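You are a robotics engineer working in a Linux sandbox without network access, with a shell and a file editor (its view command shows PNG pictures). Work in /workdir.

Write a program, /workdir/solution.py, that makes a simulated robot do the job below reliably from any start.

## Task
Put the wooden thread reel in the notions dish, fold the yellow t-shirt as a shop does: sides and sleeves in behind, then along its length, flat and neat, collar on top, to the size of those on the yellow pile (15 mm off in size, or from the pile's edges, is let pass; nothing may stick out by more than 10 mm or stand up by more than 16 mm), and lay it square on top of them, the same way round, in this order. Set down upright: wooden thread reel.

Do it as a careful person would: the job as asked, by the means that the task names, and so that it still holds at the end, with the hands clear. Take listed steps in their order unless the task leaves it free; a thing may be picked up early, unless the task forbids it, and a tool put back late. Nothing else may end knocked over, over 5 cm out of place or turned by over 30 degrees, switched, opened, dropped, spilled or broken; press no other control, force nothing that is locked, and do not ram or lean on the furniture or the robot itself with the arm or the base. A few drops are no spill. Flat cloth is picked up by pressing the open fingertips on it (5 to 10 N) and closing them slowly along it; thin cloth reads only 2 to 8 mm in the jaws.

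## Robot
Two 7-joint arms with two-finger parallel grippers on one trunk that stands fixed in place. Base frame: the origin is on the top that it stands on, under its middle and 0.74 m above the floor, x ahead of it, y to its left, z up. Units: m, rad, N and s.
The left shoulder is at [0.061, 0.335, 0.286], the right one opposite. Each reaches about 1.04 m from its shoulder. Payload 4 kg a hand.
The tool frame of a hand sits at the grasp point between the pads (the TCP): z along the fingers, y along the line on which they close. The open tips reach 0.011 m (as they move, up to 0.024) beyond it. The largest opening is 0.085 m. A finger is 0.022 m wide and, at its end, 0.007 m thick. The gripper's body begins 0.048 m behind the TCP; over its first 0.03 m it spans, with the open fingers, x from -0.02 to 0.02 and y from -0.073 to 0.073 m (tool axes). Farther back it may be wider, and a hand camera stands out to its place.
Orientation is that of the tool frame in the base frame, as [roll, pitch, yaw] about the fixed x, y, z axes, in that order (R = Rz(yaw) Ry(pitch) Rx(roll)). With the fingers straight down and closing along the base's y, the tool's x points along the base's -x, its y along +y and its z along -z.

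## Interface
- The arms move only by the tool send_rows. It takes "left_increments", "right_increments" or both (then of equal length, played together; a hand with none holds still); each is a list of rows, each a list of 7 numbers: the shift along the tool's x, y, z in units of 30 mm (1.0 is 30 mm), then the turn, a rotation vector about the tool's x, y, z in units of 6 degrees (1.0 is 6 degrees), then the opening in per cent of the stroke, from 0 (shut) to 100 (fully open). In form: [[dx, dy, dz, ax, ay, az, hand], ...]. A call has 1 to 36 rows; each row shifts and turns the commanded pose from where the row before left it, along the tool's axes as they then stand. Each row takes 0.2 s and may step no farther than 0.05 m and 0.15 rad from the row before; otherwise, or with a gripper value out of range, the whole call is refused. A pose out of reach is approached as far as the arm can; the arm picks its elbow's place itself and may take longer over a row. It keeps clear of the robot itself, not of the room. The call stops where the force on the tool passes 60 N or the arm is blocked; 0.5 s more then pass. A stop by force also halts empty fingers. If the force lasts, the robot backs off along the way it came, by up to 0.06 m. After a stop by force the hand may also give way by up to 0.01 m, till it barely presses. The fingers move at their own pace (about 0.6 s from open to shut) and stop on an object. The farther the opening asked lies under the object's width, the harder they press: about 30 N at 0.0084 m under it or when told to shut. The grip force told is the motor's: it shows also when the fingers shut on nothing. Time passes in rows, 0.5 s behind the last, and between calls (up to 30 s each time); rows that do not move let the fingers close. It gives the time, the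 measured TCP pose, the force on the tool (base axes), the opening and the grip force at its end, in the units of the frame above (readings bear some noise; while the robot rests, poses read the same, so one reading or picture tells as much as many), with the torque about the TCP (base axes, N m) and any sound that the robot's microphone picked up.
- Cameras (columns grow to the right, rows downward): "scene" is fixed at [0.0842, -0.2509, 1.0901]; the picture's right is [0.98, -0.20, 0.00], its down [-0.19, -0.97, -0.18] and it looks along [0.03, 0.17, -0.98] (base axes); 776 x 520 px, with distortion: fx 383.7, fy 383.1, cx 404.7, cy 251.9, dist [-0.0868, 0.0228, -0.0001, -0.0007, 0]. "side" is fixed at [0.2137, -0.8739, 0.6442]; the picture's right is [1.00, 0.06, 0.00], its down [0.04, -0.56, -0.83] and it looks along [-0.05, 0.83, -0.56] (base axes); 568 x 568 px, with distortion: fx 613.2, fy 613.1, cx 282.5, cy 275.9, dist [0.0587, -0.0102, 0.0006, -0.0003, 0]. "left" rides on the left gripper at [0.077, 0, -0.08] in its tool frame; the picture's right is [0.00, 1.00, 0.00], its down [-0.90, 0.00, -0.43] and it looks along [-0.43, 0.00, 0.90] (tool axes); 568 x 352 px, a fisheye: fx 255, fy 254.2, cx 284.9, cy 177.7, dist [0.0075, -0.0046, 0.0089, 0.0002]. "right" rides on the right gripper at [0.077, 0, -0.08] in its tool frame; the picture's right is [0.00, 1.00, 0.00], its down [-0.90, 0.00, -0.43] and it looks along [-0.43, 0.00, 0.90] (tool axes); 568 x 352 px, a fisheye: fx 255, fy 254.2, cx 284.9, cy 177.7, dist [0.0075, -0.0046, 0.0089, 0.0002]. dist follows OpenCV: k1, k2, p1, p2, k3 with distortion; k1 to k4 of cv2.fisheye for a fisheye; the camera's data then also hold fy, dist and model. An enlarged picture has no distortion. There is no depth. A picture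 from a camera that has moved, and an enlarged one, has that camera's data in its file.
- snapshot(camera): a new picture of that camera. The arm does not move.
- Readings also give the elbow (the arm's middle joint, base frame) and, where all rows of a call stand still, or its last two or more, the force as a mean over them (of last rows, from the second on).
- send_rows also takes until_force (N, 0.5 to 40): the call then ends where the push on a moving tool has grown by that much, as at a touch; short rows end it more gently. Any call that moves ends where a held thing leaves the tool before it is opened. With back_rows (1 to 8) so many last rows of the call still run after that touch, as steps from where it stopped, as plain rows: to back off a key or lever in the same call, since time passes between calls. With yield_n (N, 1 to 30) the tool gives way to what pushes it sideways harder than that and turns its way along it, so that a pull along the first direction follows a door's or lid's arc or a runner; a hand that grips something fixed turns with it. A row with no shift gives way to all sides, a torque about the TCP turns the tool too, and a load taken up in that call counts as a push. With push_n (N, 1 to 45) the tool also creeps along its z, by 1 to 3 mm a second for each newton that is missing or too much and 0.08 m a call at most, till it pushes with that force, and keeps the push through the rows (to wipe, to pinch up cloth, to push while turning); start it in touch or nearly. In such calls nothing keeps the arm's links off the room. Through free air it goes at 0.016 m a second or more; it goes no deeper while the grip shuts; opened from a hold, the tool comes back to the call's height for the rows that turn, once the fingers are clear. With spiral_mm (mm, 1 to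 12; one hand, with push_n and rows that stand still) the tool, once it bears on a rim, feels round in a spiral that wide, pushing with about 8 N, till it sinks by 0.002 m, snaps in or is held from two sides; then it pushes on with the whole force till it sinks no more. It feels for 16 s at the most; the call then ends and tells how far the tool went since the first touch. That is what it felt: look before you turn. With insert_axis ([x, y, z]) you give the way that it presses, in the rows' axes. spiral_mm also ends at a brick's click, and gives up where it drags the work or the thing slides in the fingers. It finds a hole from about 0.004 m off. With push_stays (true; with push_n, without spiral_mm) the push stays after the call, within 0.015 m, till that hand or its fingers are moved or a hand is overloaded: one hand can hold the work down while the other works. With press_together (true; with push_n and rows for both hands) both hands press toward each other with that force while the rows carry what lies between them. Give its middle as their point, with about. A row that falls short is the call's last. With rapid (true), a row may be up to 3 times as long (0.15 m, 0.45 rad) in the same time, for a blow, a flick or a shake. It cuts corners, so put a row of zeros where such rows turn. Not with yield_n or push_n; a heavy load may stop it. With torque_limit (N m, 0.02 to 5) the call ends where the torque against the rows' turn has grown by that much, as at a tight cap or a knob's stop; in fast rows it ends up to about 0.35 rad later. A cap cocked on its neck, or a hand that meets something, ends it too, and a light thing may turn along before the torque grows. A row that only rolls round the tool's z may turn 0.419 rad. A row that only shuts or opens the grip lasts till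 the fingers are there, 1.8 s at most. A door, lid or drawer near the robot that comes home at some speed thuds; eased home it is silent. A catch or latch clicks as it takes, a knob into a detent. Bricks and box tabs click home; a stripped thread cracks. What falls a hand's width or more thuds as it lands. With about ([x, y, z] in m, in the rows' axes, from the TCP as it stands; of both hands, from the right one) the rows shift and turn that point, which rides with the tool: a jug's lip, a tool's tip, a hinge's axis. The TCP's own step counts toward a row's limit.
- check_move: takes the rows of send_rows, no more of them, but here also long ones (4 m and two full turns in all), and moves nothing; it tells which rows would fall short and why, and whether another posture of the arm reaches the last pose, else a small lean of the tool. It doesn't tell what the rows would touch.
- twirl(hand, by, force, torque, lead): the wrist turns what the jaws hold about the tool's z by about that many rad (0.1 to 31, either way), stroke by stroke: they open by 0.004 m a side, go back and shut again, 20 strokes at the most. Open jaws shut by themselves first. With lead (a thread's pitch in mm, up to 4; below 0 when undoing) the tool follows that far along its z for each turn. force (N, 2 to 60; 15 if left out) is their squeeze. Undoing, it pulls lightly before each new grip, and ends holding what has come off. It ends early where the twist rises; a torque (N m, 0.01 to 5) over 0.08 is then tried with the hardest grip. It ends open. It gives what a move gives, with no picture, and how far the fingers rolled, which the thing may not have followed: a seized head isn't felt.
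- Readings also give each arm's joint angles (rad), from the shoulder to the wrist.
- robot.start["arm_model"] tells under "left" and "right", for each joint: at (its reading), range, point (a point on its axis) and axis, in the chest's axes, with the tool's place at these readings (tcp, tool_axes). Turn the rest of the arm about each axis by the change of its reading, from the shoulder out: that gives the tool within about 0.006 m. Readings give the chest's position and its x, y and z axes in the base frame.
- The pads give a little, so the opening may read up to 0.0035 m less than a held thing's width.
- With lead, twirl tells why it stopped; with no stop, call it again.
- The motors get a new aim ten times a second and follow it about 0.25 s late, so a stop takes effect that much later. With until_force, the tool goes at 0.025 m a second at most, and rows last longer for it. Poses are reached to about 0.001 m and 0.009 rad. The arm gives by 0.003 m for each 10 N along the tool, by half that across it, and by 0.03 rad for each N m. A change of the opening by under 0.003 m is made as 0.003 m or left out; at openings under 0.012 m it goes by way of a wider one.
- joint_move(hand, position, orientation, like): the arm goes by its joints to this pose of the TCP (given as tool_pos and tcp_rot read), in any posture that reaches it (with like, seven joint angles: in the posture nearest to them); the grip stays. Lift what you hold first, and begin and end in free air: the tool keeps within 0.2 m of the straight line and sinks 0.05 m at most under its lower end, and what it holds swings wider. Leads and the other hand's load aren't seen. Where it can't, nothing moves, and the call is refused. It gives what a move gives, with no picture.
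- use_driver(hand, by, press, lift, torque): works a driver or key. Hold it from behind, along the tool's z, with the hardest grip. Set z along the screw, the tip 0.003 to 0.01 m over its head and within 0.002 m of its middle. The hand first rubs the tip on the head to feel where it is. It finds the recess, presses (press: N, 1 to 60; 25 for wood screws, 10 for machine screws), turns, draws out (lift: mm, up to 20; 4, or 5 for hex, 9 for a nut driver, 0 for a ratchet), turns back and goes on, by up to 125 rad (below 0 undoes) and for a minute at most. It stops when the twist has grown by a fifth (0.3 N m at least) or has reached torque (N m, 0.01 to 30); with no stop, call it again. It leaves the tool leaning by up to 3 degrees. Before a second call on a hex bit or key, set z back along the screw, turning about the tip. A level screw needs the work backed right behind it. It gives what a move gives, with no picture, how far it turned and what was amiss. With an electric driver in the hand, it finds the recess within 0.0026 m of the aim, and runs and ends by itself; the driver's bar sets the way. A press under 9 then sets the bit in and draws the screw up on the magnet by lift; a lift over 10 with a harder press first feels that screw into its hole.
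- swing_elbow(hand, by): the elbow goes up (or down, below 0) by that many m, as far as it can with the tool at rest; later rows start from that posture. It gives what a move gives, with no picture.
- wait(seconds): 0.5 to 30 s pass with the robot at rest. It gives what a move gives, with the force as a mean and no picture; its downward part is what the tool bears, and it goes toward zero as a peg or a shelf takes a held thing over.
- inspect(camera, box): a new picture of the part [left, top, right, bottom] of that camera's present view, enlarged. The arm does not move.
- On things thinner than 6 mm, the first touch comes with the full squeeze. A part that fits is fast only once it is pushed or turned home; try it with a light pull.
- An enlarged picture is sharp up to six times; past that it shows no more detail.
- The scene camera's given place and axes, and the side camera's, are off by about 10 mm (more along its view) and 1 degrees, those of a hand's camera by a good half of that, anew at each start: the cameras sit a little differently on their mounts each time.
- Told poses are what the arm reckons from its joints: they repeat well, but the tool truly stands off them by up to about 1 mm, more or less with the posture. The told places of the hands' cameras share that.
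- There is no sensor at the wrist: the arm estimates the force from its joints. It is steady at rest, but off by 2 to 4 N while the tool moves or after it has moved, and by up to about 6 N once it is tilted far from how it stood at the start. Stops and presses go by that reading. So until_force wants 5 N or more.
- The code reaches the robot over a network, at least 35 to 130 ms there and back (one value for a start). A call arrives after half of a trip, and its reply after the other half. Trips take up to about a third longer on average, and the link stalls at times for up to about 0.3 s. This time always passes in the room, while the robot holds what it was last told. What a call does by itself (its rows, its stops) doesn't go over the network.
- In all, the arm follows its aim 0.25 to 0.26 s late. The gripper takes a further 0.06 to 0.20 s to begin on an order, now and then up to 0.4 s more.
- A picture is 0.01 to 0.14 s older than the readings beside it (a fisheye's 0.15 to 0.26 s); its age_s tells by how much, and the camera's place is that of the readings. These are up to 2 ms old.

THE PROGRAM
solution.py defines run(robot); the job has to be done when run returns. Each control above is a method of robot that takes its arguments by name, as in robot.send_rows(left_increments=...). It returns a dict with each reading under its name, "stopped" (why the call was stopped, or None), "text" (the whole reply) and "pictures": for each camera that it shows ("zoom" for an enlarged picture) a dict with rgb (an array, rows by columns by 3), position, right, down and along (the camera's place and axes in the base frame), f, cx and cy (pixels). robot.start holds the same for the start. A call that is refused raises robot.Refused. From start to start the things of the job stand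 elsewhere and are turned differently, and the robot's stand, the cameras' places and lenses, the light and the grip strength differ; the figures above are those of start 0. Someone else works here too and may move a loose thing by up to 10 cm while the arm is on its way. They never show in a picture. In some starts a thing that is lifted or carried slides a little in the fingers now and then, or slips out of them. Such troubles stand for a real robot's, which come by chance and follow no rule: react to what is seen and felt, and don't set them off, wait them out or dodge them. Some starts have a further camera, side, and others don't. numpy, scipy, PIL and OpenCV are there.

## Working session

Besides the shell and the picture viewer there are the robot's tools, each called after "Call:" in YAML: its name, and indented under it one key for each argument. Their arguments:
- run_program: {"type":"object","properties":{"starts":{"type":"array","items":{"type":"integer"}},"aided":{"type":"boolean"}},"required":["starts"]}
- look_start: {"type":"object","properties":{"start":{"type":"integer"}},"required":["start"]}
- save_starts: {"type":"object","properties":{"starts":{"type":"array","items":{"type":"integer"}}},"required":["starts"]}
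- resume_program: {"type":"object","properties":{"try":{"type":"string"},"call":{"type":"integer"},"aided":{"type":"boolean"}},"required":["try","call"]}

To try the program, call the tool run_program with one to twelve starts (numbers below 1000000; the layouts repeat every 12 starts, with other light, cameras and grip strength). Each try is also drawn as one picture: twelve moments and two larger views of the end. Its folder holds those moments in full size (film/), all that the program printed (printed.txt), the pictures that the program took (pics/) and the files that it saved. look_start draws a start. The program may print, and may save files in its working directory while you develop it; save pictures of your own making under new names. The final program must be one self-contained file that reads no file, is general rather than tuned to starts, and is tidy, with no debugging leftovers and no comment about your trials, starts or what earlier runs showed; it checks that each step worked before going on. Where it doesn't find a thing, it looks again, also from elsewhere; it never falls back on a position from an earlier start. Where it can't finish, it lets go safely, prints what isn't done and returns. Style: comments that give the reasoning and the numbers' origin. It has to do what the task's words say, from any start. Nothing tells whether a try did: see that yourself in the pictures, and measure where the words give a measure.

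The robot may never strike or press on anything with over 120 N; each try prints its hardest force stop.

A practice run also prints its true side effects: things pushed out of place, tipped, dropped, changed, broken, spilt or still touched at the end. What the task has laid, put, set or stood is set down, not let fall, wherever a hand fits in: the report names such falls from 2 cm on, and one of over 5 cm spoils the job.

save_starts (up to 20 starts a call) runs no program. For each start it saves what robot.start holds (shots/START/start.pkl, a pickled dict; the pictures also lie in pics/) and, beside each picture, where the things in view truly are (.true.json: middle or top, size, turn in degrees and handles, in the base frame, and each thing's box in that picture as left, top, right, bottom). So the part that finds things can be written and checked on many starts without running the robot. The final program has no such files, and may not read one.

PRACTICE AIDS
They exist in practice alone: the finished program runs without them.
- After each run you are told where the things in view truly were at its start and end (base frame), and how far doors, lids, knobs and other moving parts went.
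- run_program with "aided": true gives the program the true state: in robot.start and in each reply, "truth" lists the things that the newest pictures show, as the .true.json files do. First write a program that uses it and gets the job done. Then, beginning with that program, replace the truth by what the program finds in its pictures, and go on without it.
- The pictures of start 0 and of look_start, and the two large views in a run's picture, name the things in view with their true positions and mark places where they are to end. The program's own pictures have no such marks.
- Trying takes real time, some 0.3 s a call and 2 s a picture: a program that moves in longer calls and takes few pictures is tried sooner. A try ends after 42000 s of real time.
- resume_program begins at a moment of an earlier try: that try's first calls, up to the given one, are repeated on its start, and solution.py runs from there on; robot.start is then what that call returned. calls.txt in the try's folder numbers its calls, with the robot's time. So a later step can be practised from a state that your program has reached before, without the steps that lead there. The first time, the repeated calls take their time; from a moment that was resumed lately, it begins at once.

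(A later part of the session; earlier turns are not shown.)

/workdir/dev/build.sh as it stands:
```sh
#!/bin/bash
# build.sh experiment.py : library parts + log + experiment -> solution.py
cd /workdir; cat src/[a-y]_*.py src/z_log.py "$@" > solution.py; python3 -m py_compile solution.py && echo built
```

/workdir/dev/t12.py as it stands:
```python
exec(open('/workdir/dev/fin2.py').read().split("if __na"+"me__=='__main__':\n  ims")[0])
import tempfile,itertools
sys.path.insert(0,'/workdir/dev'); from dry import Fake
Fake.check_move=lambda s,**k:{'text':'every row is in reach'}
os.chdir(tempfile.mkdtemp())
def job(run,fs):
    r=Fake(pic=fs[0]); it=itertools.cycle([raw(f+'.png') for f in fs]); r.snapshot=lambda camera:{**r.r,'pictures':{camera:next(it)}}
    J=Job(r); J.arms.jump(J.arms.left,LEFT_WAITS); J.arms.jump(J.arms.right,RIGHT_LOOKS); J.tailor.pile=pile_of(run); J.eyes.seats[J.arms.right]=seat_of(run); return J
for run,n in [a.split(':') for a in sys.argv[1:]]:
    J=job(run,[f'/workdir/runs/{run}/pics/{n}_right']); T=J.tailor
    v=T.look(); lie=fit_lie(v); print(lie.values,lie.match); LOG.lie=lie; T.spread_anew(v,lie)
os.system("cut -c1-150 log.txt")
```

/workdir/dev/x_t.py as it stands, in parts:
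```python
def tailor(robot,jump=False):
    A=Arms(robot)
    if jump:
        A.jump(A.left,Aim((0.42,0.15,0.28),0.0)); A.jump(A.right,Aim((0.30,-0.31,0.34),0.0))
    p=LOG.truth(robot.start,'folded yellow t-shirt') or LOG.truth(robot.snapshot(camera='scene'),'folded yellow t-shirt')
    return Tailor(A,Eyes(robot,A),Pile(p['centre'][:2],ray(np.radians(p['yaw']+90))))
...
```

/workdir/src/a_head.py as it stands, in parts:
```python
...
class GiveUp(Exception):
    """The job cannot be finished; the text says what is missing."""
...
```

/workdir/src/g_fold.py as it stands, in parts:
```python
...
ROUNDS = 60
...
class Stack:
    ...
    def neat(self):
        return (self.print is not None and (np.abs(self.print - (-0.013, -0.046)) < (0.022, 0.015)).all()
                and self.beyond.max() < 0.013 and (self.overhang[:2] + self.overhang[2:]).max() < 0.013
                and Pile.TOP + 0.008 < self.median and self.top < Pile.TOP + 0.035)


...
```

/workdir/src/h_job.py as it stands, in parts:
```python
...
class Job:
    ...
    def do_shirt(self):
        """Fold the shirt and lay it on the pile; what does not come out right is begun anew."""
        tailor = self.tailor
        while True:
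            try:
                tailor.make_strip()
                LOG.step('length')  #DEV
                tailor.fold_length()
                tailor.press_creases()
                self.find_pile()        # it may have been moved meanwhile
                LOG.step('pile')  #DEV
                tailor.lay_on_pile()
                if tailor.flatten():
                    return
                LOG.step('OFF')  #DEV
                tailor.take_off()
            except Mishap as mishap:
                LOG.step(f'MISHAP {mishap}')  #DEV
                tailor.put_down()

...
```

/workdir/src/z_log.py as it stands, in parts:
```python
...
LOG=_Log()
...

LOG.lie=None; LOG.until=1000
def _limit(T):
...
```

View /workdir/pics/a.png

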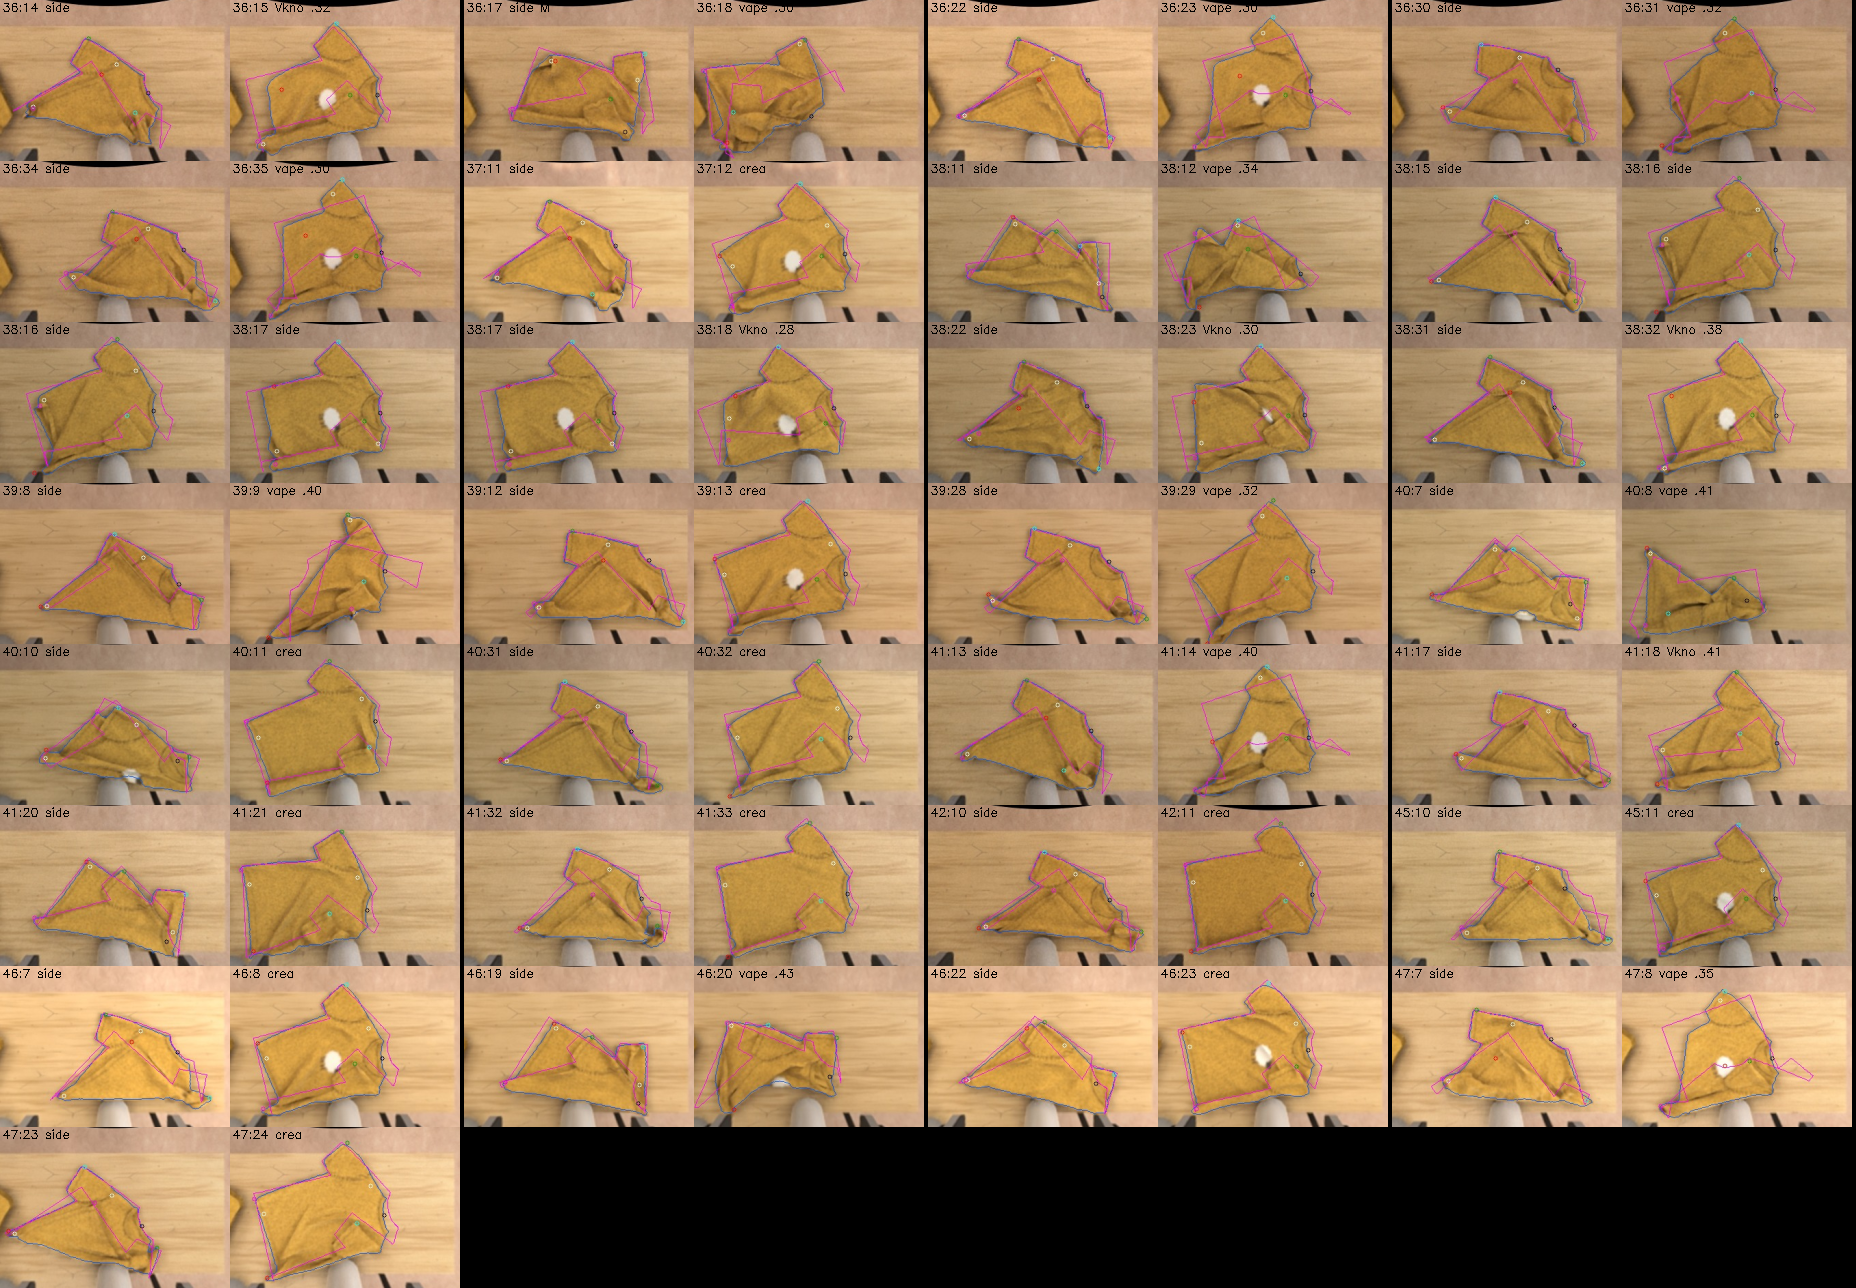

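```bash
cd /workdir; cat dev/lastp.py; python3 dev/lastp.py 042 37 40 42 43 45 46
```

```text
# lastp.py TRY starts : each attempt's last survey, first and second picture, in the pile's frame
exec(open('/workdir/dev/fin2.py').read().split("if __na"+"me__=='__main__':\n  ims")[0])
def attempts(run):
    """for each lay: picture count at its last survey, pile, seat"""
    txt=open(f'/workdir/runs/{run}/log.txt').read(); n=0; out=[]; pile=seat=None; pos=0
    for l in txt.split('\n'):
        if l.startswith('    T ['): n+=1
        elif l.startswith('pile ['):
            m=re.match(r'pile \[([^\]]*)\] ([-\d.]+)',l); pile=Pile([float(v) for v in m[1].split()],ray(np.radians(float(m[2])+90)))
            seat=np.array(ast.literal_eval(re.findall(r'array\((\[[^\]]*\])',txt[pos:pos+600])[1]))
        elif l.startswith('N laid'): out.append([n,pile,seat])
        elif l.startswith('N pats') and out: out[-1][0]=n
        pos+=len(l)+1
    return out
def inpile(f,pile,seat,z=0.055,res=0.00085,h=0.13):
    g=np.arange(-h,h,res); U,V=np.meshgrid(g,-g)
    p=Picture(raw(f),seat); P=pile.place(np.dstack([U,V]))
    m=p.project(np.dstack([P,np.full_like(U,z)])).astype(np.float32)
    im=cv2.remap(p.rgb,m[...,0],m[...,1],cv2.INTER_CUBIC); c=lambda u,v:(int((u+h)/res),int((h-v)/res))
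    cv2.rectangle(im,c(-0.09,0.0995),c(0.09,-0.0995),(0,0,255),1); return im
if __name__=='__main__':
  ims=[]
  for s in sys.argv[2:]:
    run=f'{sys.argv[1]}_start{s}'; F=[f for f in pics(run) if 'zoom' not in f]
    for last,pile,seat in attempts(run):
        for i in (last-3,last-2):
            im=inpile(F[i],pile,seat); cv2.putText(im,s,(2,14),0,0.5,(0,0,0),1); ims.append(im)
  save('a.png',ims,6)
```

View /workdir/pics/a.png

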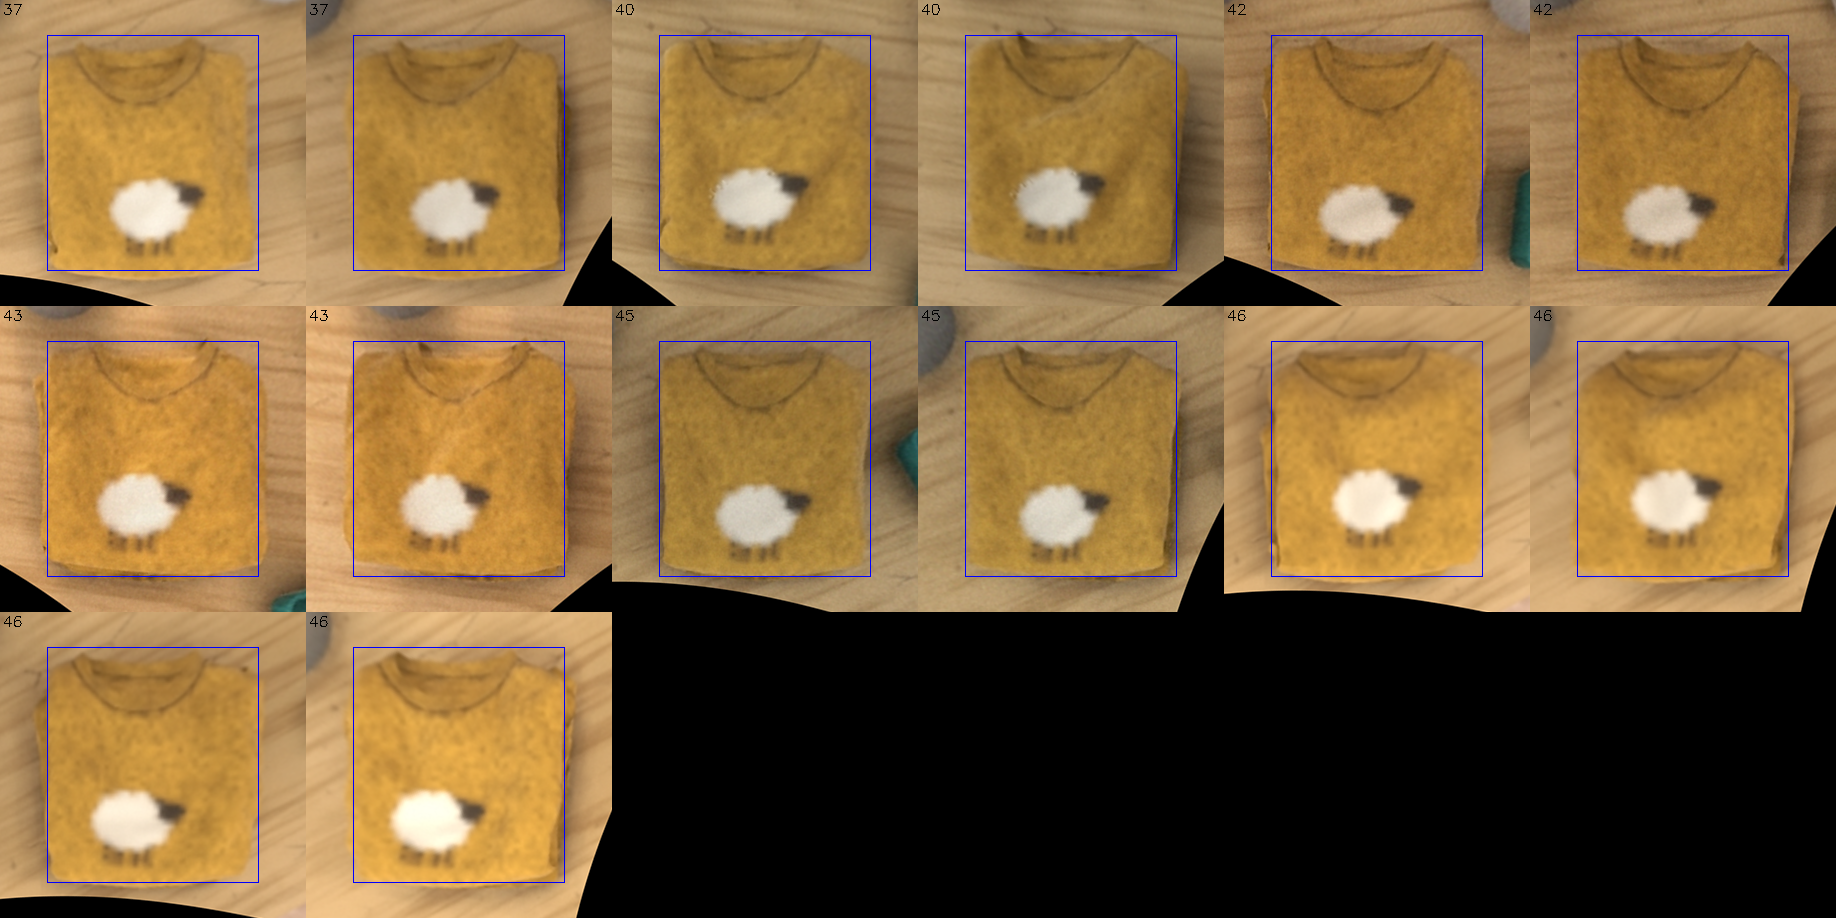

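```bash
cd /workdir; python3 - <<'E'
s=open('src/g_fold.py').read()
s=s.replace("self.beyond.max() < 0.013 and","self.beyond.max() < 0.0115 and")
open('src/g_fold.py','w').write(s)
s=open('src/h_job.py').read()
s=s.replace('''                LOG.step('OFF')  #DEV
''','''                if tailor.rounds > ROUNDS - 6:
                    raise GiveUp("the shirt lies on the pile, but not to measure")
                LOG.step('OFF')  #DEV
''')
open('src/h_job.py','w').write(s)
s=open('src/z_log.py').read()
s=s.replace("LOG.until=1000","LOG.until=1300")
open('src/z_log.py','w').write(s)
E
rm -rf dev/src_ctx7; cp -r src dev/src_ctx7; dev/build.sh dev/e29.py; python3 dev/t12.py 042_start41:120 | tail -1
```

```text
built
[-0.01166346 -0.27453296  2.80225906 -0.21180638  0.17005723] 0.9309473684210526
```

Call:
run_program:
  starts: [48,49,50,51,52,53,54,55,56,57,58,59]
  aided: true

```text
start 48: the program ran to its end; ended at 1332 s after 610 calls; force stops 0; side effects: none; picture: runs/045_start48/film.png
truly, at the start (base frame, m): wooden thread reel middle [0.191, 0.326, 0.025], turned 66.0 degrees; notions dish top [0.297, 0.296, 0.004], turned 75.0 degrees; yellow t-shirt middle [0.242, -0.264, 0.029], its own corners (two of the hem, then the upper outer ends) [[0.301, -0.241, 0.002], [0.281, -0.305, 0.002], [0.249, -0.35, 0.004], [0.218, -0.237, 0.001]], the middle of its top edge [0.234, -0.325, 0.027], 22% lying open; folded yellow t-shirt middle [0.192, 0.058, 0.03], turned 111.0 degrees; folded yellow t-shirt middle [0.196, 0.063, 0.01], turned 109.0 degrees
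truly, at the end (base frame, m): wooden thread reel middle [0.294, 0.297, 0.029], turned 60.0 degrees; notions dish top [0.297, 0.296, 0.004], turned 75.0 degrees; yellow t-shirt middle [0.208, -0.347, 0.005], its own corners (two of the hem, then the upper outer ends) [[0.415, -0.246, 0.013], [0.356, -0.529, 0.008], [0.104, -0.548, 0.01], [0.156, -0.103, 0.006]], the middle of its top edge [0.188, -0.332, 0.006], 76% lying open; notions dish middle [0.297, 0.296, 0.014], turned 75.0 degrees; folded yellow t-shirt middle [0.189, 0.067, 0.03], turned 111.0 degrees; folded yellow t-shirt middle [0.195, 0.065, 0.01], turned 109.0 degrees
truly, parts that move: red bobbins drawer slides from 0 (shut) to 129 (open) mm: 0 at the start, 0 to 0 on the way, 0 at the end; red thread drawer slides from 0 (shut) to 129 (open) mm: 0 at the start, 0 to 0 on the way, 0 at the end; red beads drawer slides from 0 (shut) to 129 (open) mm: 0 at the start, 0 to 0 on the way, 0 at the end; red buttons drawer slides from 0 (shut) to 129 (open) mm: 0 at the start, 0 to 0 on the way, 0 at the end; pink beads drawer slides from 0 (shut) to 129 (open) mm: 0 at the start, 0 to 0 on the way, 0 at the end; pink buttons drawer slides from 0 (shut) to 129 (open) mm: 0 at the start, 0 to 0 on the way, 0 at the end; pink thread drawer slides from 0 (shut) to 129 (open) mm: 0 at the start, 0 to 0 on the way, 0 at the end; dress form torso turns from 0 (shut) to 360 (open) degrees: -0 at the start, -0 to -0 on the way, -0 at the end
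Not done: fold the shirt and lay it on the pile (time).
hhtascflpOhhtaVaVavasvavasvaHscccflpOhhta

start 49: the program ran to its end; ended at 497 s after 255 calls; force stops 0; side effects: none; picture: runs/045_start49/film.png
truly, at the start (base frame, m): wooden thread reel middle [0.17, 0.37, 0.025], turned 100.0 degrees; notions dish top [0.285, 0.368, 0.004], turned 99.0 degrees; yellow t-shirt middle [0.216, -0.143, 0.029], its own corners (two of the hem, then the upper outer ends) [[0.271, -0.112, 0.002], [0.26, -0.178, 0.002], [0.234, -0.227, 0.004], [0.189, -0.119, 0.001]], the middle of its top edge [0.216, -0.204, 0.027], 22% lying open; red bobbins drawer middle [0.195, 0.6, 0.354], slid to 0.0 (shut 0.0, open 0.129); red thread drawer middle [0.195, 0.6, 0.262], slid to 0.0 (shut 0.0, open 0.129); red beads drawer middle [0.195, 0.6, 0.17], slid to 0.0 (shut 0.0, open 0.129); pink bobbins drawer middle [0.195, 0.715, 0.354], slid to 0.0 (shut 0.0, open 0.129); pink thread drawer middle [0.195, 0.715, 0.262], slid to 0.0 (shut 0.0, open 0.129); folded yellow t-shirt middle [0.228, 0.125, 0.03], turned 73.0 degrees; notions dish middle [0.285, 0.368, 0.014], turned 99.0 degrees; red buttons drawer middle [0.195, 0.6, 0.078], slid to 0.0 (shut 0.0, open 0.129); folded yellow t-shirt middle [0.238, 0.131, 0.01], turned 71.0 degrees; pink beads drawer middle [0.195, 0.715, 0.17], slid to 0.0 (shut 0.0, open 0.129); pink buttons drawer middle [0.195, 0.715, 0.078], slid to 0.0 (shut 0.0, open 0.129)
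truly, at the end (base frame, m): wooden thread reel middle [0.283, 0.366, 0.029], turned 89.0 degrees; notions dish top [0.285, 0.368, 0.004], turned 99.0 degrees; yellow t-shirt middle [0.241, 0.117, 0.053], its own corners (two of the hem, then the upper outer ends) [[0.164, 0.09, 0.042], [0.172, 0.165, 0.042], [0.199, 0.112, 0.048], [0.21, 0.16, 0.056]], the middle of its top edge [0.132, 0.137, 0.042], 31% lying open; folded yellow t-shirt middle [0.228, 0.125, 0.03], turned 73.0 degrees; folded yellow t-shirt middle [0.238, 0.131, 0.01], turned 71.0 degrees; notions dish middle [0.285, 0.368, 0.014], turned 99.0 degrees
truly, parts that move: red bobbins drawer slides from 0 (shut) to 129 (open) mm: 0 at the start, 0 to 0 on the way, 0 at the end; red thread drawer slides from 0 (shut) to 129 (open) mm: 0 at the start, 0 to 0 on the way, 0 at the end; red beads drawer slides from 0 (shut) to 129 (open) mm: 0 at the start, 0 to 0 on the way, 0 at the end; pink bobbins drawer slides from 0 (shut) to 129 (open) mm: 0 at the start, 0 to 0 on the way, 0 at the end; pink thread drawer slides from 0 (shut) to 129 (open) mm: 0 at the start, 0 to 0 on the way, 0 at the end; red buttons drawer slides from 0 (shut) to 129 (open) mm: 0 at the start, 0 to 0 on the way, 0 at the end; pink beads drawer slides from 0 (shut) to 129 (open) mm: 0 at the start, 0 to 0 on the way, 0 at the end; pink buttons drawer slides from 0 (shut) to 129 (open) mm: 0 at the start, 0 to 0 on the way, 0 at the end
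hMhhtasccflp

start 50: the program ran to its end; ended at 131 s after 65 calls; force stops 0; side effects: none; picture: runs/045_start50/film.png
truly, at the start (base frame, m): wooden thread reel middle [0.176, 0.341, 0.025], turned 52.0 degrees; notions dish top [0.313, 0.347, 0.004], turned 57.0 degrees; yellow t-shirt middle [0.192, -0.18, 0.029], its own corners (two of the hem, then the upper outer ends) [[0.248, -0.148, 0.002], [0.237, -0.214, 0.002], [0.212, -0.264, 0.004], [0.165, -0.157, 0.001]], the middle of its top edge [0.194, -0.242, 0.027], 21% lying open; folded yellow t-shirt middle [0.218, 0.117, 0.03], turned 105.0 degrees; folded yellow t-shirt middle [0.222, 0.121, 0.01], turned 102.0 degrees
truly, at the end (base frame, m): wooden thread reel middle [0.119, 0.398, 0.025], turned 50.0 degrees; notions dish top [0.313, 0.347, 0.004], turned 57.0 degrees; yellow t-shirt middle [0.192, -0.18, 0.029], its own corners (two of the hem, then the upper outer ends) [[0.248, -0.148, 0.002], [0.237, -0.214, 0.002], [0.212, -0.264, 0.004], [0.165, -0.157, 0.001]], the middle of its top edge [0.194, -0.242, 0.027], 21% lying open; notions dish middle [0.313, 0.347, 0.014], turned 57.0 degrees; folded yellow t-shirt middle [0.218, 0.117, 0.03], turned 105.0 degrees; folded yellow t-shirt middle [0.222, 0.121, 0.01], turned 102.0 degrees
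truly, parts that move: red thread drawer slides from 0 (shut) to 129 (open) mm: 0 at the start, 0 to 0 on the way, 0 at the end; red beads drawer slides from 0 (shut) to 129 (open) mm: 0 at the start, 0 to 0 on the way, 0 at the end; red bobbins drawer slides from 0 (shut) to 129 (open) mm: 0 at the start, 0 to 0 on the way, 0 at the end; red buttons drawer slides from 0 (shut) to 129 (open) mm: 0 at the start, 0 to 0 on the way, 0 at the end; pink beads drawer slides from 0 (shut) to 129 (open) mm: 0 at the start, 0 to 0 on the way, 0 at the end; pink buttons drawer slides from 0 (shut) to 129 (open) mm: 0 at the start, 0 to 0 on the way, 0 at the end; pink thread drawer slides from 0 (shut) to 129 (open) mm: 0 at the start, 0 to 0 on the way, 0 at the end; pink bobbins drawer slides from 0 (shut) to 129 (open) mm: 0 at the start, 0 to 0 on the way, 0 at the end
Not done: put the reel in the dish; fold the shirt and lay it on the pile (the reel could not be set in the dish).
MMMMMMMMM

start 51: the program ran to its end; ended at 431 s after 215 calls; force stops 0; side effects: none; picture: runs/045_start51/film.png
truly, at the start (base frame, m): wooden thread reel middle [0.192, 0.322, 0.025], turned 50.0 degrees; notions dish top [0.296, 0.346, 0.004], turned 110.0 degrees; yellow t-shirt middle [0.266, -0.247, 0.029], its own corners (two of the hem, then the upper outer ends) [[0.327, -0.231, 0.002], [0.3, -0.292, 0.002], [0.263, -0.333, 0.004], [0.245, -0.217, 0.001]], the middle of its top edge [0.251, -0.307, 0.027], 21% lying open; folded yellow t-shirt middle [0.19, 0.102, 0.03], turned 72.0 degrees
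truly, at the end (base frame, m): wooden thread reel middle [0.294, 0.347, 0.029], turned 59.0 degrees; notions dish top [0.296, 0.346, 0.004], turned 110.0 degrees; yellow t-shirt middle [0.201, 0.1, 0.051], its own corners (two of the hem, then the upper outer ends) [[0.1, 0.099, 0.053], [0.125, 0.17, 0.048], [0.166, 0.075, 0.05], [0.192, 0.157, 0.055]], the middle of its top edge [0.105, 0.129, 0.047], 28% lying open; notions dish middle [0.296, 0.346, 0.014], turned 110.0 degrees; folded yellow t-shirt middle [0.19, 0.102, 0.03], turned 72.0 degrees; folded yellow t-shirt middle [0.201, 0.108, 0.01], turned 69.0 degrees
truly, parts that move: red bobbins drawer slides from 0 (shut) to 129 (open) mm: 0 at the start, 0 to 0 on the way, 0 at the end; red thread drawer slides from 0 (shut) to 129 (open) mm: 0 at the start, 0 to 0 on the way, 0 at the end; red beads drawer slides from 0 (shut) to 129 (open) mm: 0 at the start, 0 to 0 on the way, 0 at the end; red buttons drawer slides from 0 (shut) to 129 (open) mm: 0 at the start, 0 to 0 on the way, 0 at the end; pink beads drawer slides from 0 (shut) to 129 (open) mm: 0 at the start, 0 to 0 on the way, 0 at the end; pink buttons drawer slides from 0 (shut) to 129 (open) mm: 0 at the start, 0 to 0 on the way, 0 at the end; pink thread drawer slides from 0 (shut) to 129 (open) mm: 0 at the start, 0 to 0 on the way, 0 at the end; dress form torso turns from 0 (shut) to 360 (open) degrees: -0 at the start, -0 to -0 on the way, -0 at the end
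htasccflp

start 52: the program ran to its end; ended at 527 s after 251 calls; force stops 0; side effects: none; picture: runs/045_start52/film.png
truly, at the start (base frame, m): wooden thread reel middle [0.17, 0.362, 0.025], turned 81.0 degrees; notions dish top [0.338, 0.361, 0.004], turned 90.0 degrees; yellow t-shirt middle [0.244, -0.195, 0.029], its own corners (two of the hem, then the upper outer ends) [[0.301, -0.166, 0.002], [0.287, -0.232, 0.002], [0.26, -0.28, 0.004], [0.218, -0.171, 0.001]], the middle of its top edge [0.242, -0.257, 0.027], 21% lying open; folded yellow t-shirt middle [0.228, 0.122, 0.03], turned 98.0 degrees; folded yellow t-shirt middle [0.233, 0.127, 0.01], turned 96.0 degrees; notions dish middle [0.338, 0.361, 0.014], turned 90.0 degrees
truly, at the end (base frame, m): wooden thread reel middle [0.335, 0.36, 0.029], turned 74.0 degrees; notions dish top [0.338, 0.361, 0.004], turned 90.0 degrees; yellow t-shirt middle [0.234, 0.127, 0.051], its own corners (two of the hem, then the upper outer ends) [[0.158, 0.065, 0.042], [0.15, 0.158, 0.048], [0.217, 0.103, 0.046], [0.191, 0.175, 0.054]], the middle of its top edge [0.123, 0.115, 0.033], 31% lying open; folded yellow t-shirt middle [0.228, 0.122, 0.03], turned 98.0 degrees; notions dish middle [0.338, 0.361, 0.014], turned 90.0 degrees; folded yellow t-shirt middle [0.233, 0.127, 0.01], turned 96.0 degrees
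truly, parts that move: red bobbins drawer slides from 0 (shut) to 129 (open) mm: 0 at the start, 0 to 0 on the way, 0 at the end; red thread drawer slides from 0 (shut) to 129 (open) mm: 0 at the start, 0 to 0 on the way, 0 at the end; red beads drawer slides from 0 (shut) to 129 (open) mm: 0 at the start, 0 to 0 on the way, 0 at the end; red buttons drawer slides from 0 (shut) to 129 (open) mm: 0 at the start, 0 to 0 on the way, 0 at the end; pink beads drawer slides from 0 (shut) to 129 (open) mm: 0 at the start, 0 to 0 on the way, 0 at the end; pink buttons drawer slides from 0 (shut) to 129 (open) mm: 0 at the start, 0 to 0 on the way, 0 at the end; pink thread drawer slides from 0 (shut) to 129 (open) mm: 0 at the start, 0 to 0 on the way, 0 at the end; pink bobbins drawer slides from 0 (shut) to 129 (open) mm: 0 at the start, 0 to 0 on the way, 0 at the end
htavaHccflp

start 53: the program ran to its end; ended at 1021 s after 461 calls; force stops 0; side effects: none; picture: runs/045_start53/film.png
truly, at the start (base frame, m): wooden thread reel middle [0.151, 0.303, 0.025], turned 88.0 degrees; notions dish top [0.296, 0.332, 0.004], turned 80.0 degrees; yellow t-shirt middle [0.213, -0.28, 0.029], its own corners (two of the hem, then the upper outer ends) [[0.268, -0.249, 0.002], [0.257, -0.315, 0.002], [0.232, -0.364, 0.004], [0.185, -0.256, 0.001]], the middle of its top edge [0.213, -0.342, 0.027], 21% lying open; folded yellow t-shirt middle [0.186, 0.117, 0.03], turned 85.0 degrees
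truly, at the end (base frame, m): wooden thread reel middle [0.293, 0.33, 0.029], turned 106.0 degrees; notions dish top [0.296, 0.332, 0.004], turned 80.0 degrees; yellow t-shirt middle [0.198, 0.116, 0.051], its own corners (two of the hem, then the upper outer ends) [[0.11, 0.084, 0.044], [0.113, 0.163, 0.047], [0.179, 0.093, 0.05], [0.155, 0.168, 0.055]], the middle of its top edge [0.088, 0.118, 0.042], 30% lying open; notions dish middle [0.296, 0.332, 0.014], turned 80.0 degrees; folded yellow t-shirt middle [0.186, 0.117, 0.03], turned 85.0 degrees; folded yellow t-shirt middle [0.193, 0.124, 0.01], turned 82.0 degrees
truly, parts that move: red beads drawer slides from 0 (shut) to 129 (open) mm: 0 at the start, 0 to 0 on the way, 0 at the end; red bobbins drawer slides from 0 (shut) to 129 (open) mm: 0 at the start, 0 to 0 on the way, 0 at the end; red thread drawer slides from 0 (shut) to 129 (open) mm: 0 at the start, 0 to 0 on the way, 0 at the end; red buttons drawer slides from 0 (shut) to 129 (open) mm: 0 at the start, 0 to 0 on the way, 0 at the end; pink beads drawer slides from 0 (shut) to 129 (open) mm: 0 at the start, 0 to 0 on the way, 0 at the end; pink buttons drawer slides from 0 (shut) to 129 (open) mm: 0 at the start, 0 to 0 on the way, 0 at the end; pink thread drawer slides from 0 (shut) to 129 (open) mm: 0 at the start, 0 to 0 on the way, 0 at the end; dress form torso turns from 0 (shut) to 360 (open) degrees: -0 at the start, -0 to -0 on the way, -0 at the end
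hhhtavavavasccflpOhtaVasccflp

start 54: the program ran to its end; ended at 414 s after 210 calls; force stops 0; side effects: none; picture: runs/045_start54/film.png
truly, at the start (base frame, m): wooden thread reel middle [0.192, 0.351, 0.025], turned 67.0 degrees; notions dish top [0.301, 0.334, 0.004], turned 78.0 degrees; yellow t-shirt middle [0.229, -0.22, 0.029], its own corners (two of the hem, then the upper outer ends) [[0.284, -0.189, 0.002], [0.273, -0.255, 0.002], [0.248, -0.304, 0.004], [0.201, -0.196, 0.001]], the middle of its top edge [0.229, -0.282, 0.027], 21% lying open; folded yellow t-shirt middle [0.228, 0.133, 0.03], turned 84.0 degrees; folded yellow t-shirt middle [0.235, 0.14, 0.01], turned 81.0 degrees; notions dish middle [0.301, 0.334, 0.014], turned 78.0 degrees
truly, at the end (base frame, m): wooden thread reel middle [0.3, 0.333, 0.029], turned 59.0 degrees; notions dish top [0.301, 0.334, 0.004], turned 78.0 degrees; yellow t-shirt middle [0.233, 0.133, 0.051], its own corners (two of the hem, then the upper outer ends) [[0.154, 0.09, 0.047], [0.15, 0.194, 0.051], [0.214, 0.117, 0.046], [0.19, 0.187, 0.058]], the middle of its top edge [0.128, 0.152, 0.039], 31% lying open; folded yellow t-shirt middle [0.228, 0.133, 0.03], turned 84.0 degrees; notions dish middle [0.301, 0.334, 0.014], turned 78.0 degrees; folded yellow t-shirt middle [0.235, 0.14, 0.01], turned 81.0 degrees
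truly, parts that move: red beads drawer slides from 0 (shut) to 129 (open) mm: 0 at the start, 0 to 0 on the way, 0 at the end; red thread drawer slides from 0 (shut) to 129 (open) mm: 0 at the start, 0 to 0 on the way, 0 at the end; red bobbins drawer slides from 0 (shut) to 129 (open) mm: 0 at the start, 0 to 0 on the way, 0 at the end; red buttons drawer slides from 0 (shut) to 129 (open) mm: 0 at the start, 0 to 0 on the way, 0 at the end; pink beads drawer slides from 0 (shut) to 129 (open) mm: 0 at the start, 0 to 0 on the way, 0 at the end; pink buttons drawer slides from 0 (shut) to 129 (open) mm: 0 at the start, 0 to 0 on the way, 0 at the end; pink thread drawer slides from 0 (shut) to 129 (open) mm: 0 at the start, 0 to 0 on the way, 0 at the end; dress form torso turns from 0 (shut) to 360 (open) degrees: -0 at the start, -0 to -0 on the way, -0 at the end
hhtascflp

start 55: the program ran to its end; ended at 441 s after 220 calls; force stops 0; side effects: none; picture: runs/045_start55/film.png
truly, at the start (base frame, m): wooden thread reel middle [0.154, 0.346, 0.025], turned 106.0 degrees; notions dish top [0.332, 0.311, 0.004], turned 111.0 degrees; yellow t-shirt middle [0.264, -0.218, 0.029], its own corners (two of the hem, then the upper outer ends) [[0.327, -0.212, 0.002], [0.29, -0.268, 0.002], [0.247, -0.303, 0.004], [0.248, -0.186, 0.001]], the middle of its top edge [0.239, -0.275, 0.027], 22% lying open; folded yellow t-shirt middle [0.201, 0.101, 0.03], turned 97.0 degrees; folded yellow t-shirt middle [0.205, 0.106, 0.01], turned 94.0 degrees
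truly, at the end (base frame, m): wooden thread reel middle [0.328, 0.313, 0.029], turned 96.0 degrees; notions dish top [0.332, 0.311, 0.004], turned 111.0 degrees; yellow t-shirt middle [0.201, 0.103, 0.052], its own corners (two of the hem, then the upper outer ends) [[0.12, 0.052, 0.042], [0.125, 0.136, 0.047], [0.191, 0.069, 0.049], [0.146, 0.148, 0.06]], the middle of its top edge [0.095, 0.093, 0.029], 29% lying open; notions dish middle [0.332, 0.311, 0.014], turned 111.0 degrees; folded yellow t-shirt middle [0.201, 0.101, 0.03], turned 97.0 degrees; folded yellow t-shirt middle [0.205, 0.106, 0.01], turned 94.0 degrees
truly, parts that move: red beads drawer slides from 0 (shut) to 129 (open) mm: 0 at the start, 0 to 0 on the way, 0 at the end; red bobbins drawer slides from 0 (shut) to 129 (open) mm: 0 at the start, 0 to 0 on the way, 0 at the end; red thread drawer slides from 0 (shut) to 129 (open) mm: 0 at the start, 0 to 0 on the way, 0 at the end; red buttons drawer slides from 0 (shut) to 129 (open) mm: 0 at the start, 0 to 0 on the way, 0 at the end; pink beads drawer slides from 0 (shut) to 129 (open) mm: 0 at the start, 0 to 0 on the way, 0 at the end; pink buttons drawer slides from 0 (shut) to 129 (open) mm: 0 at the start, 0 to 0 on the way, 0 at the end; pink thread drawer slides from 0 (shut) to 129 (open) mm: 0 at the start, 0 to 0 on the way, 0 at the end; dress form torso turns from 0 (shut) to 360 (open) degrees: -0 at the start, -0 to -0 on the way, -0 at the end
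htasccflp

start 56: the program ran to its end; ended at 1080 s after 498 calls; force stops 0; side effects: none; picture: runs/045_start56/film.png
truly, at the start (base frame, m): wooden thread reel middle [0.185, 0.371, 0.025], turned 68.0 degrees; notions dish top [0.29, 0.344, 0.004], turned 158.0 degrees; yellow t-shirt middle [0.169, -0.186, 0.029], its own corners (two of the hem, then the upper outer ends) [[0.218, -0.145, 0.002], [0.22, -0.212, 0.002], [0.204, -0.265, 0.004], [0.138, -0.169, 0.001]], the middle of its top edge [0.182, -0.247, 0.027], 22% lying open; folded yellow t-shirt middle [0.246, 0.087, 0.03], turned 92.0 degrees; folded yellow t-shirt middle [0.25, 0.094, 0.01], turned 89.0 degrees; notions dish middle [0.29, 0.344, 0.014], turned 158.0 degrees
truly, at the end (base frame, m): wooden thread reel middle [0.286, 0.344, 0.029], turned 55.0 degrees; notions dish top [0.29, 0.344, 0.004], turned 158.0 degrees; yellow t-shirt middle [0.249, 0.092, 0.053], its own corners (two of the hem, then the upper outer ends) [[0.153, 0.054, 0.042], [0.18, 0.131, 0.046], [0.26, 0.112, 0.055], [0.208, 0.141, 0.064]], the middle of its top edge [0.145, 0.088, 0.039], 28% lying open; folded yellow t-shirt middle [0.246, 0.087, 0.03], turned 92.0 degrees; notions dish middle [0.29, 0.344, 0.014], turned 158.0 degrees; folded yellow t-shirt middle [0.25, 0.094, 0.01], turned 89.0 degrees
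truly, parts that move: red beads drawer slides from 0 (shut) to 129 (open) mm: 0 at the start, 0 to 0 on the way, 0 at the end; red bobbins drawer slides from 0 (shut) to 129 (open) mm: 0 at the start, 0 to 0 on the way, 0 at the end; red thread drawer slides from 0 (shut) to 129 (open) mm: 0 at the start, 0 to 0 on the way, 0 at the end; red buttons drawer slides from 0 (shut) to 129 (open) mm: 0 at the start, 0 to 0 on the way, 0 at the end; pink beads drawer slides from 0 (shut) to 129 (open) mm: 0 at the start, 0 to 0 on the way, 0 at the end; pink buttons drawer slides from 0 (shut) to 129 (open) mm: 0 at the start, 0 to 0 on the way, 0 at the end; pink thread drawer slides from 0 (shut) to 129 (open) mm: 0 at the start, 0 to 0 on the way, 0 at the end; pink bobbins drawer slides from 0 (shut) to 129 (open) mm: 0 at the start, 0 to 0 on the way, 0 at the end
hMhtavaHccflpOhtaVavaVasccflp

start 57: the program ran to its end; ended at 392 s after 199 calls; force stops 0; side effects: none; picture: runs/045_start57/film.png
truly, at the start (base frame, m): wooden thread reel middle [0.174, 0.385, 0.025], turned 64.0 degrees; notions dish top [0.284, 0.309, 0.004], turned 98.0 degrees; yellow t-shirt middle [0.271, -0.165, 0.029], its own corners (two of the hem, then the upper outer ends) [[0.334, -0.159, 0.002], [0.297, -0.215, 0.002], [0.254, -0.25, 0.004], [0.255, -0.133, 0.001]], the middle of its top edge [0.246, -0.222, 0.027], 21% lying open; folded yellow t-shirt middle [0.214, 0.108, 0.03], turned 67.0 degrees; folded yellow t-shirt middle [0.227, 0.113, 0.01], turned 64.0 degrees; notions dish middle [0.284, 0.309, 0.014], turned 98.0 degrees
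truly, at the end (base frame, m): wooden thread reel middle [0.281, 0.309, 0.029], turned 74.0 degrees; notions dish top [0.284, 0.309, 0.004], turned 98.0 degrees; yellow t-shirt middle [0.226, 0.105, 0.052], its own corners (two of the hem, then the upper outer ends) [[0.108, 0.08, 0.04], [0.174, 0.171, 0.047], [0.198, 0.079, 0.046], [0.213, 0.16, 0.061]], the middle of its top edge [0.13, 0.152, 0.042], 30% lying open; notions dish middle [0.284, 0.309, 0.014], turned 98.0 degrees; folded yellow t-shirt middle [0.214, 0.109, 0.03], turned 67.0 degrees; folded yellow t-shirt middle [0.227, 0.113, 0.01], turned 64.0 degrees
truly, parts that move: red bobbins drawer slides from 0 (shut) to 129 (open) mm: 0 at the start, 0 to 0 on the way, 0 at the end; red thread drawer slides from 0 (shut) to 129 (open) mm: 0 at the start, 0 to 0 on the way, 0 at the end; red beads drawer slides from 0 (shut) to 129 (open) mm: 0 at the start, 0 to 0 on the way, 0 at the end; red buttons drawer slides from 0 (shut) to 129 (open) mm: 0 at the start, 0 to 0 on the way, 0 at the end; pink beads drawer slides from 0 (shut) to 129 (open) mm: 0 at the start, 0 to 0 on the way, 0 at the end; pink buttons drawer slides from 0 (shut) to 129 (open) mm: 0 at the start, 0 to 0 on the way, 0 at the end; pink thread drawer slides from 0 (shut) to 129 (open) mm: 0 at the start, 0 to 0 on the way, 0 at the end; dress form torso turns from 0 (shut) to 360 (open) degrees: -0 at the start, -0 to -0 on the way, -0 at the end
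Mhtaccflp

start 58: the program ran to its end; ended at 548 s after 277 calls; force stops 0; side effects: none; picture: runs/045_start58/film.png
truly, at the start (base frame, m): wooden thread reel middle [0.17, 0.323, 0.025], turned 118.0 degrees; notions dish top [0.3, 0.355, 0.004], turned 111.0 degrees; yellow t-shirt middle [0.236, -0.138, 0.029], its own corners (two of the hem, then the upper outer ends) [[0.297, -0.122, 0.002], [0.27, -0.183, 0.002], [0.233, -0.224, 0.004], [0.215, -0.108, 0.001]], the middle of its top edge [0.221, -0.198, 0.027], 22% lying open; red bobbins drawer middle [0.195, 0.6, 0.354], slid to 0.0 (shut 0.0, open 0.129); red thread drawer middle [0.195, 0.6, 0.262], slid to 0.0 (shut 0.0, open 0.129); red beads drawer middle [0.195, 0.6, 0.17], slid to 0.0 (shut 0.0, open 0.129); pink bobbins drawer middle [0.195, 0.715, 0.354], slid to 0.0 (shut 0.0, open 0.129); folded yellow t-shirt middle [0.232, 0.095, 0.03], turned 61.0 degrees; pink thread drawer middle [0.195, 0.715, 0.262], slid to 0.0 (shut 0.0, open 0.129); folded yellow t-shirt middle [0.246, 0.097, 0.01], turned 58.0 degrees; pink beads drawer middle [0.195, 0.715, 0.17], slid to 0.0 (shut 0.0, open 0.129); red buttons drawer middle [0.195, 0.6, 0.078], slid to 0.0 (shut 0.0, open 0.129); notions dish middle [0.3, 0.355, 0.014], turned 111.0 degrees; pink buttons drawer middle [0.195, 0.715, 0.078], slid to 0.0 (shut 0.0, open 0.129)
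truly, at the end (base frame, m): wooden thread reel middle [0.297, 0.355, 0.029], turned 130.0 degrees; notions dish top [0.3, 0.355, 0.004], turned 111.0 degrees; yellow t-shirt middle [0.242, 0.087, 0.052], its own corners (two of the hem, then the upper outer ends) [[0.195, 0.08, 0.042], [0.201, 0.154, 0.044], [0.213, 0.095, 0.044], [0.222, 0.144, 0.061]], the middle of its top edge [0.137, 0.137, 0.041], 32% lying open; folded yellow t-shirt middle [0.232, 0.095, 0.03], turned 61.0 degrees; notions dish middle [0.3, 0.355, 0.014], turned 111.0 degrees; folded yellow t-shirt middle [0.246, 0.097, 0.01], turned 58.0 degrees
truly, parts that move: red bobbins drawer slides from 0 (shut) to 129 (open) mm: 0 at the start, 0 to 0 on the way, 0 at the end; red thread drawer slides from 0 (shut) to 129 (open) mm: 0 at the start, 0 to 0 on the way, 0 at the end; red beads drawer slides from 0 (shut) to 129 (open) mm: 0 at the start, 0 to 0 on the way, 0 at the end; pink bobbins drawer slides from 0 (shut) to 129 (open) mm: 0 at the start, 0 to 0 on the way, 0 at the end; pink thread drawer slides from 0 (shut) to 129 (open) mm: 0 at the start, 0 to 0 on the way, 0 at the end; pink beads drawer slides from 0 (shut) to 129 (open) mm: 0 at the start, 0 to 0 on the way, 0 at the end; red buttons drawer slides from 0 (shut) to 129 (open) mm: 0 at the start, 0 to 0 on the way, 0 at the end; pink buttons drawer slides from 0 (shut) to 129 (open) mm: 0 at the start, 0 to 0 on the way, 0 at the end
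htavaHcsccflp

start 59: the program ran to its end; ended at 1351 s after 605 calls; force stops 0; side effects: none; picture: runs/045_start59/film.png
truly, at the start (base frame, m): wooden thread reel middle [0.207, 0.329, 0.025], turned 113.0 degrees; notions dish top [0.319, 0.324, 0.004], turned 121.0 degrees; yellow t-shirt middle [0.238, -0.216, 0.029], its own corners (two of the hem, then the upper outer ends) [[0.299, -0.199, 0.002], [0.273, -0.26, 0.002], [0.236, -0.302, 0.004], [0.217, -0.187, 0.001]], the middle of its top edge [0.224, -0.276, 0.027], 21% lying open; folded yellow t-shirt middle [0.237, 0.067, 0.03], turned 62.0 degrees; folded yellow t-shirt middle [0.251, 0.069, 0.01], turned 59.0 degrees
truly, at the end (base frame, m): wooden thread reel middle [0.315, 0.325, 0.029], turned 113.0 degrees; notions dish top [0.319, 0.324, 0.004], turned 121.0 degrees; yellow t-shirt middle [0.193, -0.322, 0.006], its own corners (two of the hem, then the upper outer ends) [[0.085, -0.561, 0.01], [0.321, -0.403, 0.002], [0.212, -0.118, 0.005], [0.337, -0.403, 0.007]], the middle of its top edge [0.242, -0.187, 0.008], 55% lying open; notions dish middle [0.319, 0.324, 0.014], turned 121.0 degrees; folded yellow t-shirt middle [0.237, 0.067, 0.03], turned 62.0 degrees; folded yellow t-shirt middle [0.251, 0.069, 0.01], turned 59.0 degrees
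truly, parts that move: red bobbins drawer slides from 0 (shut) to 129 (open) mm: 0 at the start, 0 to 0 on the way, 0 at the end; red thread drawer slides from 0 (shut) to 129 (open) mm: 0 at the start, 0 to 0 on the way, 0 at the end; red beads drawer slides from 0 (shut) to 129 (open) mm: 0 at the start, 0 to 0 on the way, 0 at the end; red buttons drawer slides from 0 (shut) to 129 (open) mm: 0 at the start, 0 to 0 on the way, 0 at the end; pink beads drawer slides from 0 (shut) to 129 (open) mm: 0 at the start, 0 to 0 on the way, 0 at the end; pink buttons drawer slides from 0 (shut) to 129 (open) mm: 0 at the start, 0 to 0 on the way, 0 at the end; pink thread drawer slides from 0 (shut) to 129 (open) mm: 0 at the start, 0 to 0 on the way, 0 at the end; dress form torso turns from 0 (shut) to 360 (open) degrees: -0 at the start, -0 to -0 on the way, -0 at the end
Not done: fold the shirt and lay it on the pile (time).
hhtascflpOhtaVassccccVaVaHsccVavaVavaHVaHsVava
```

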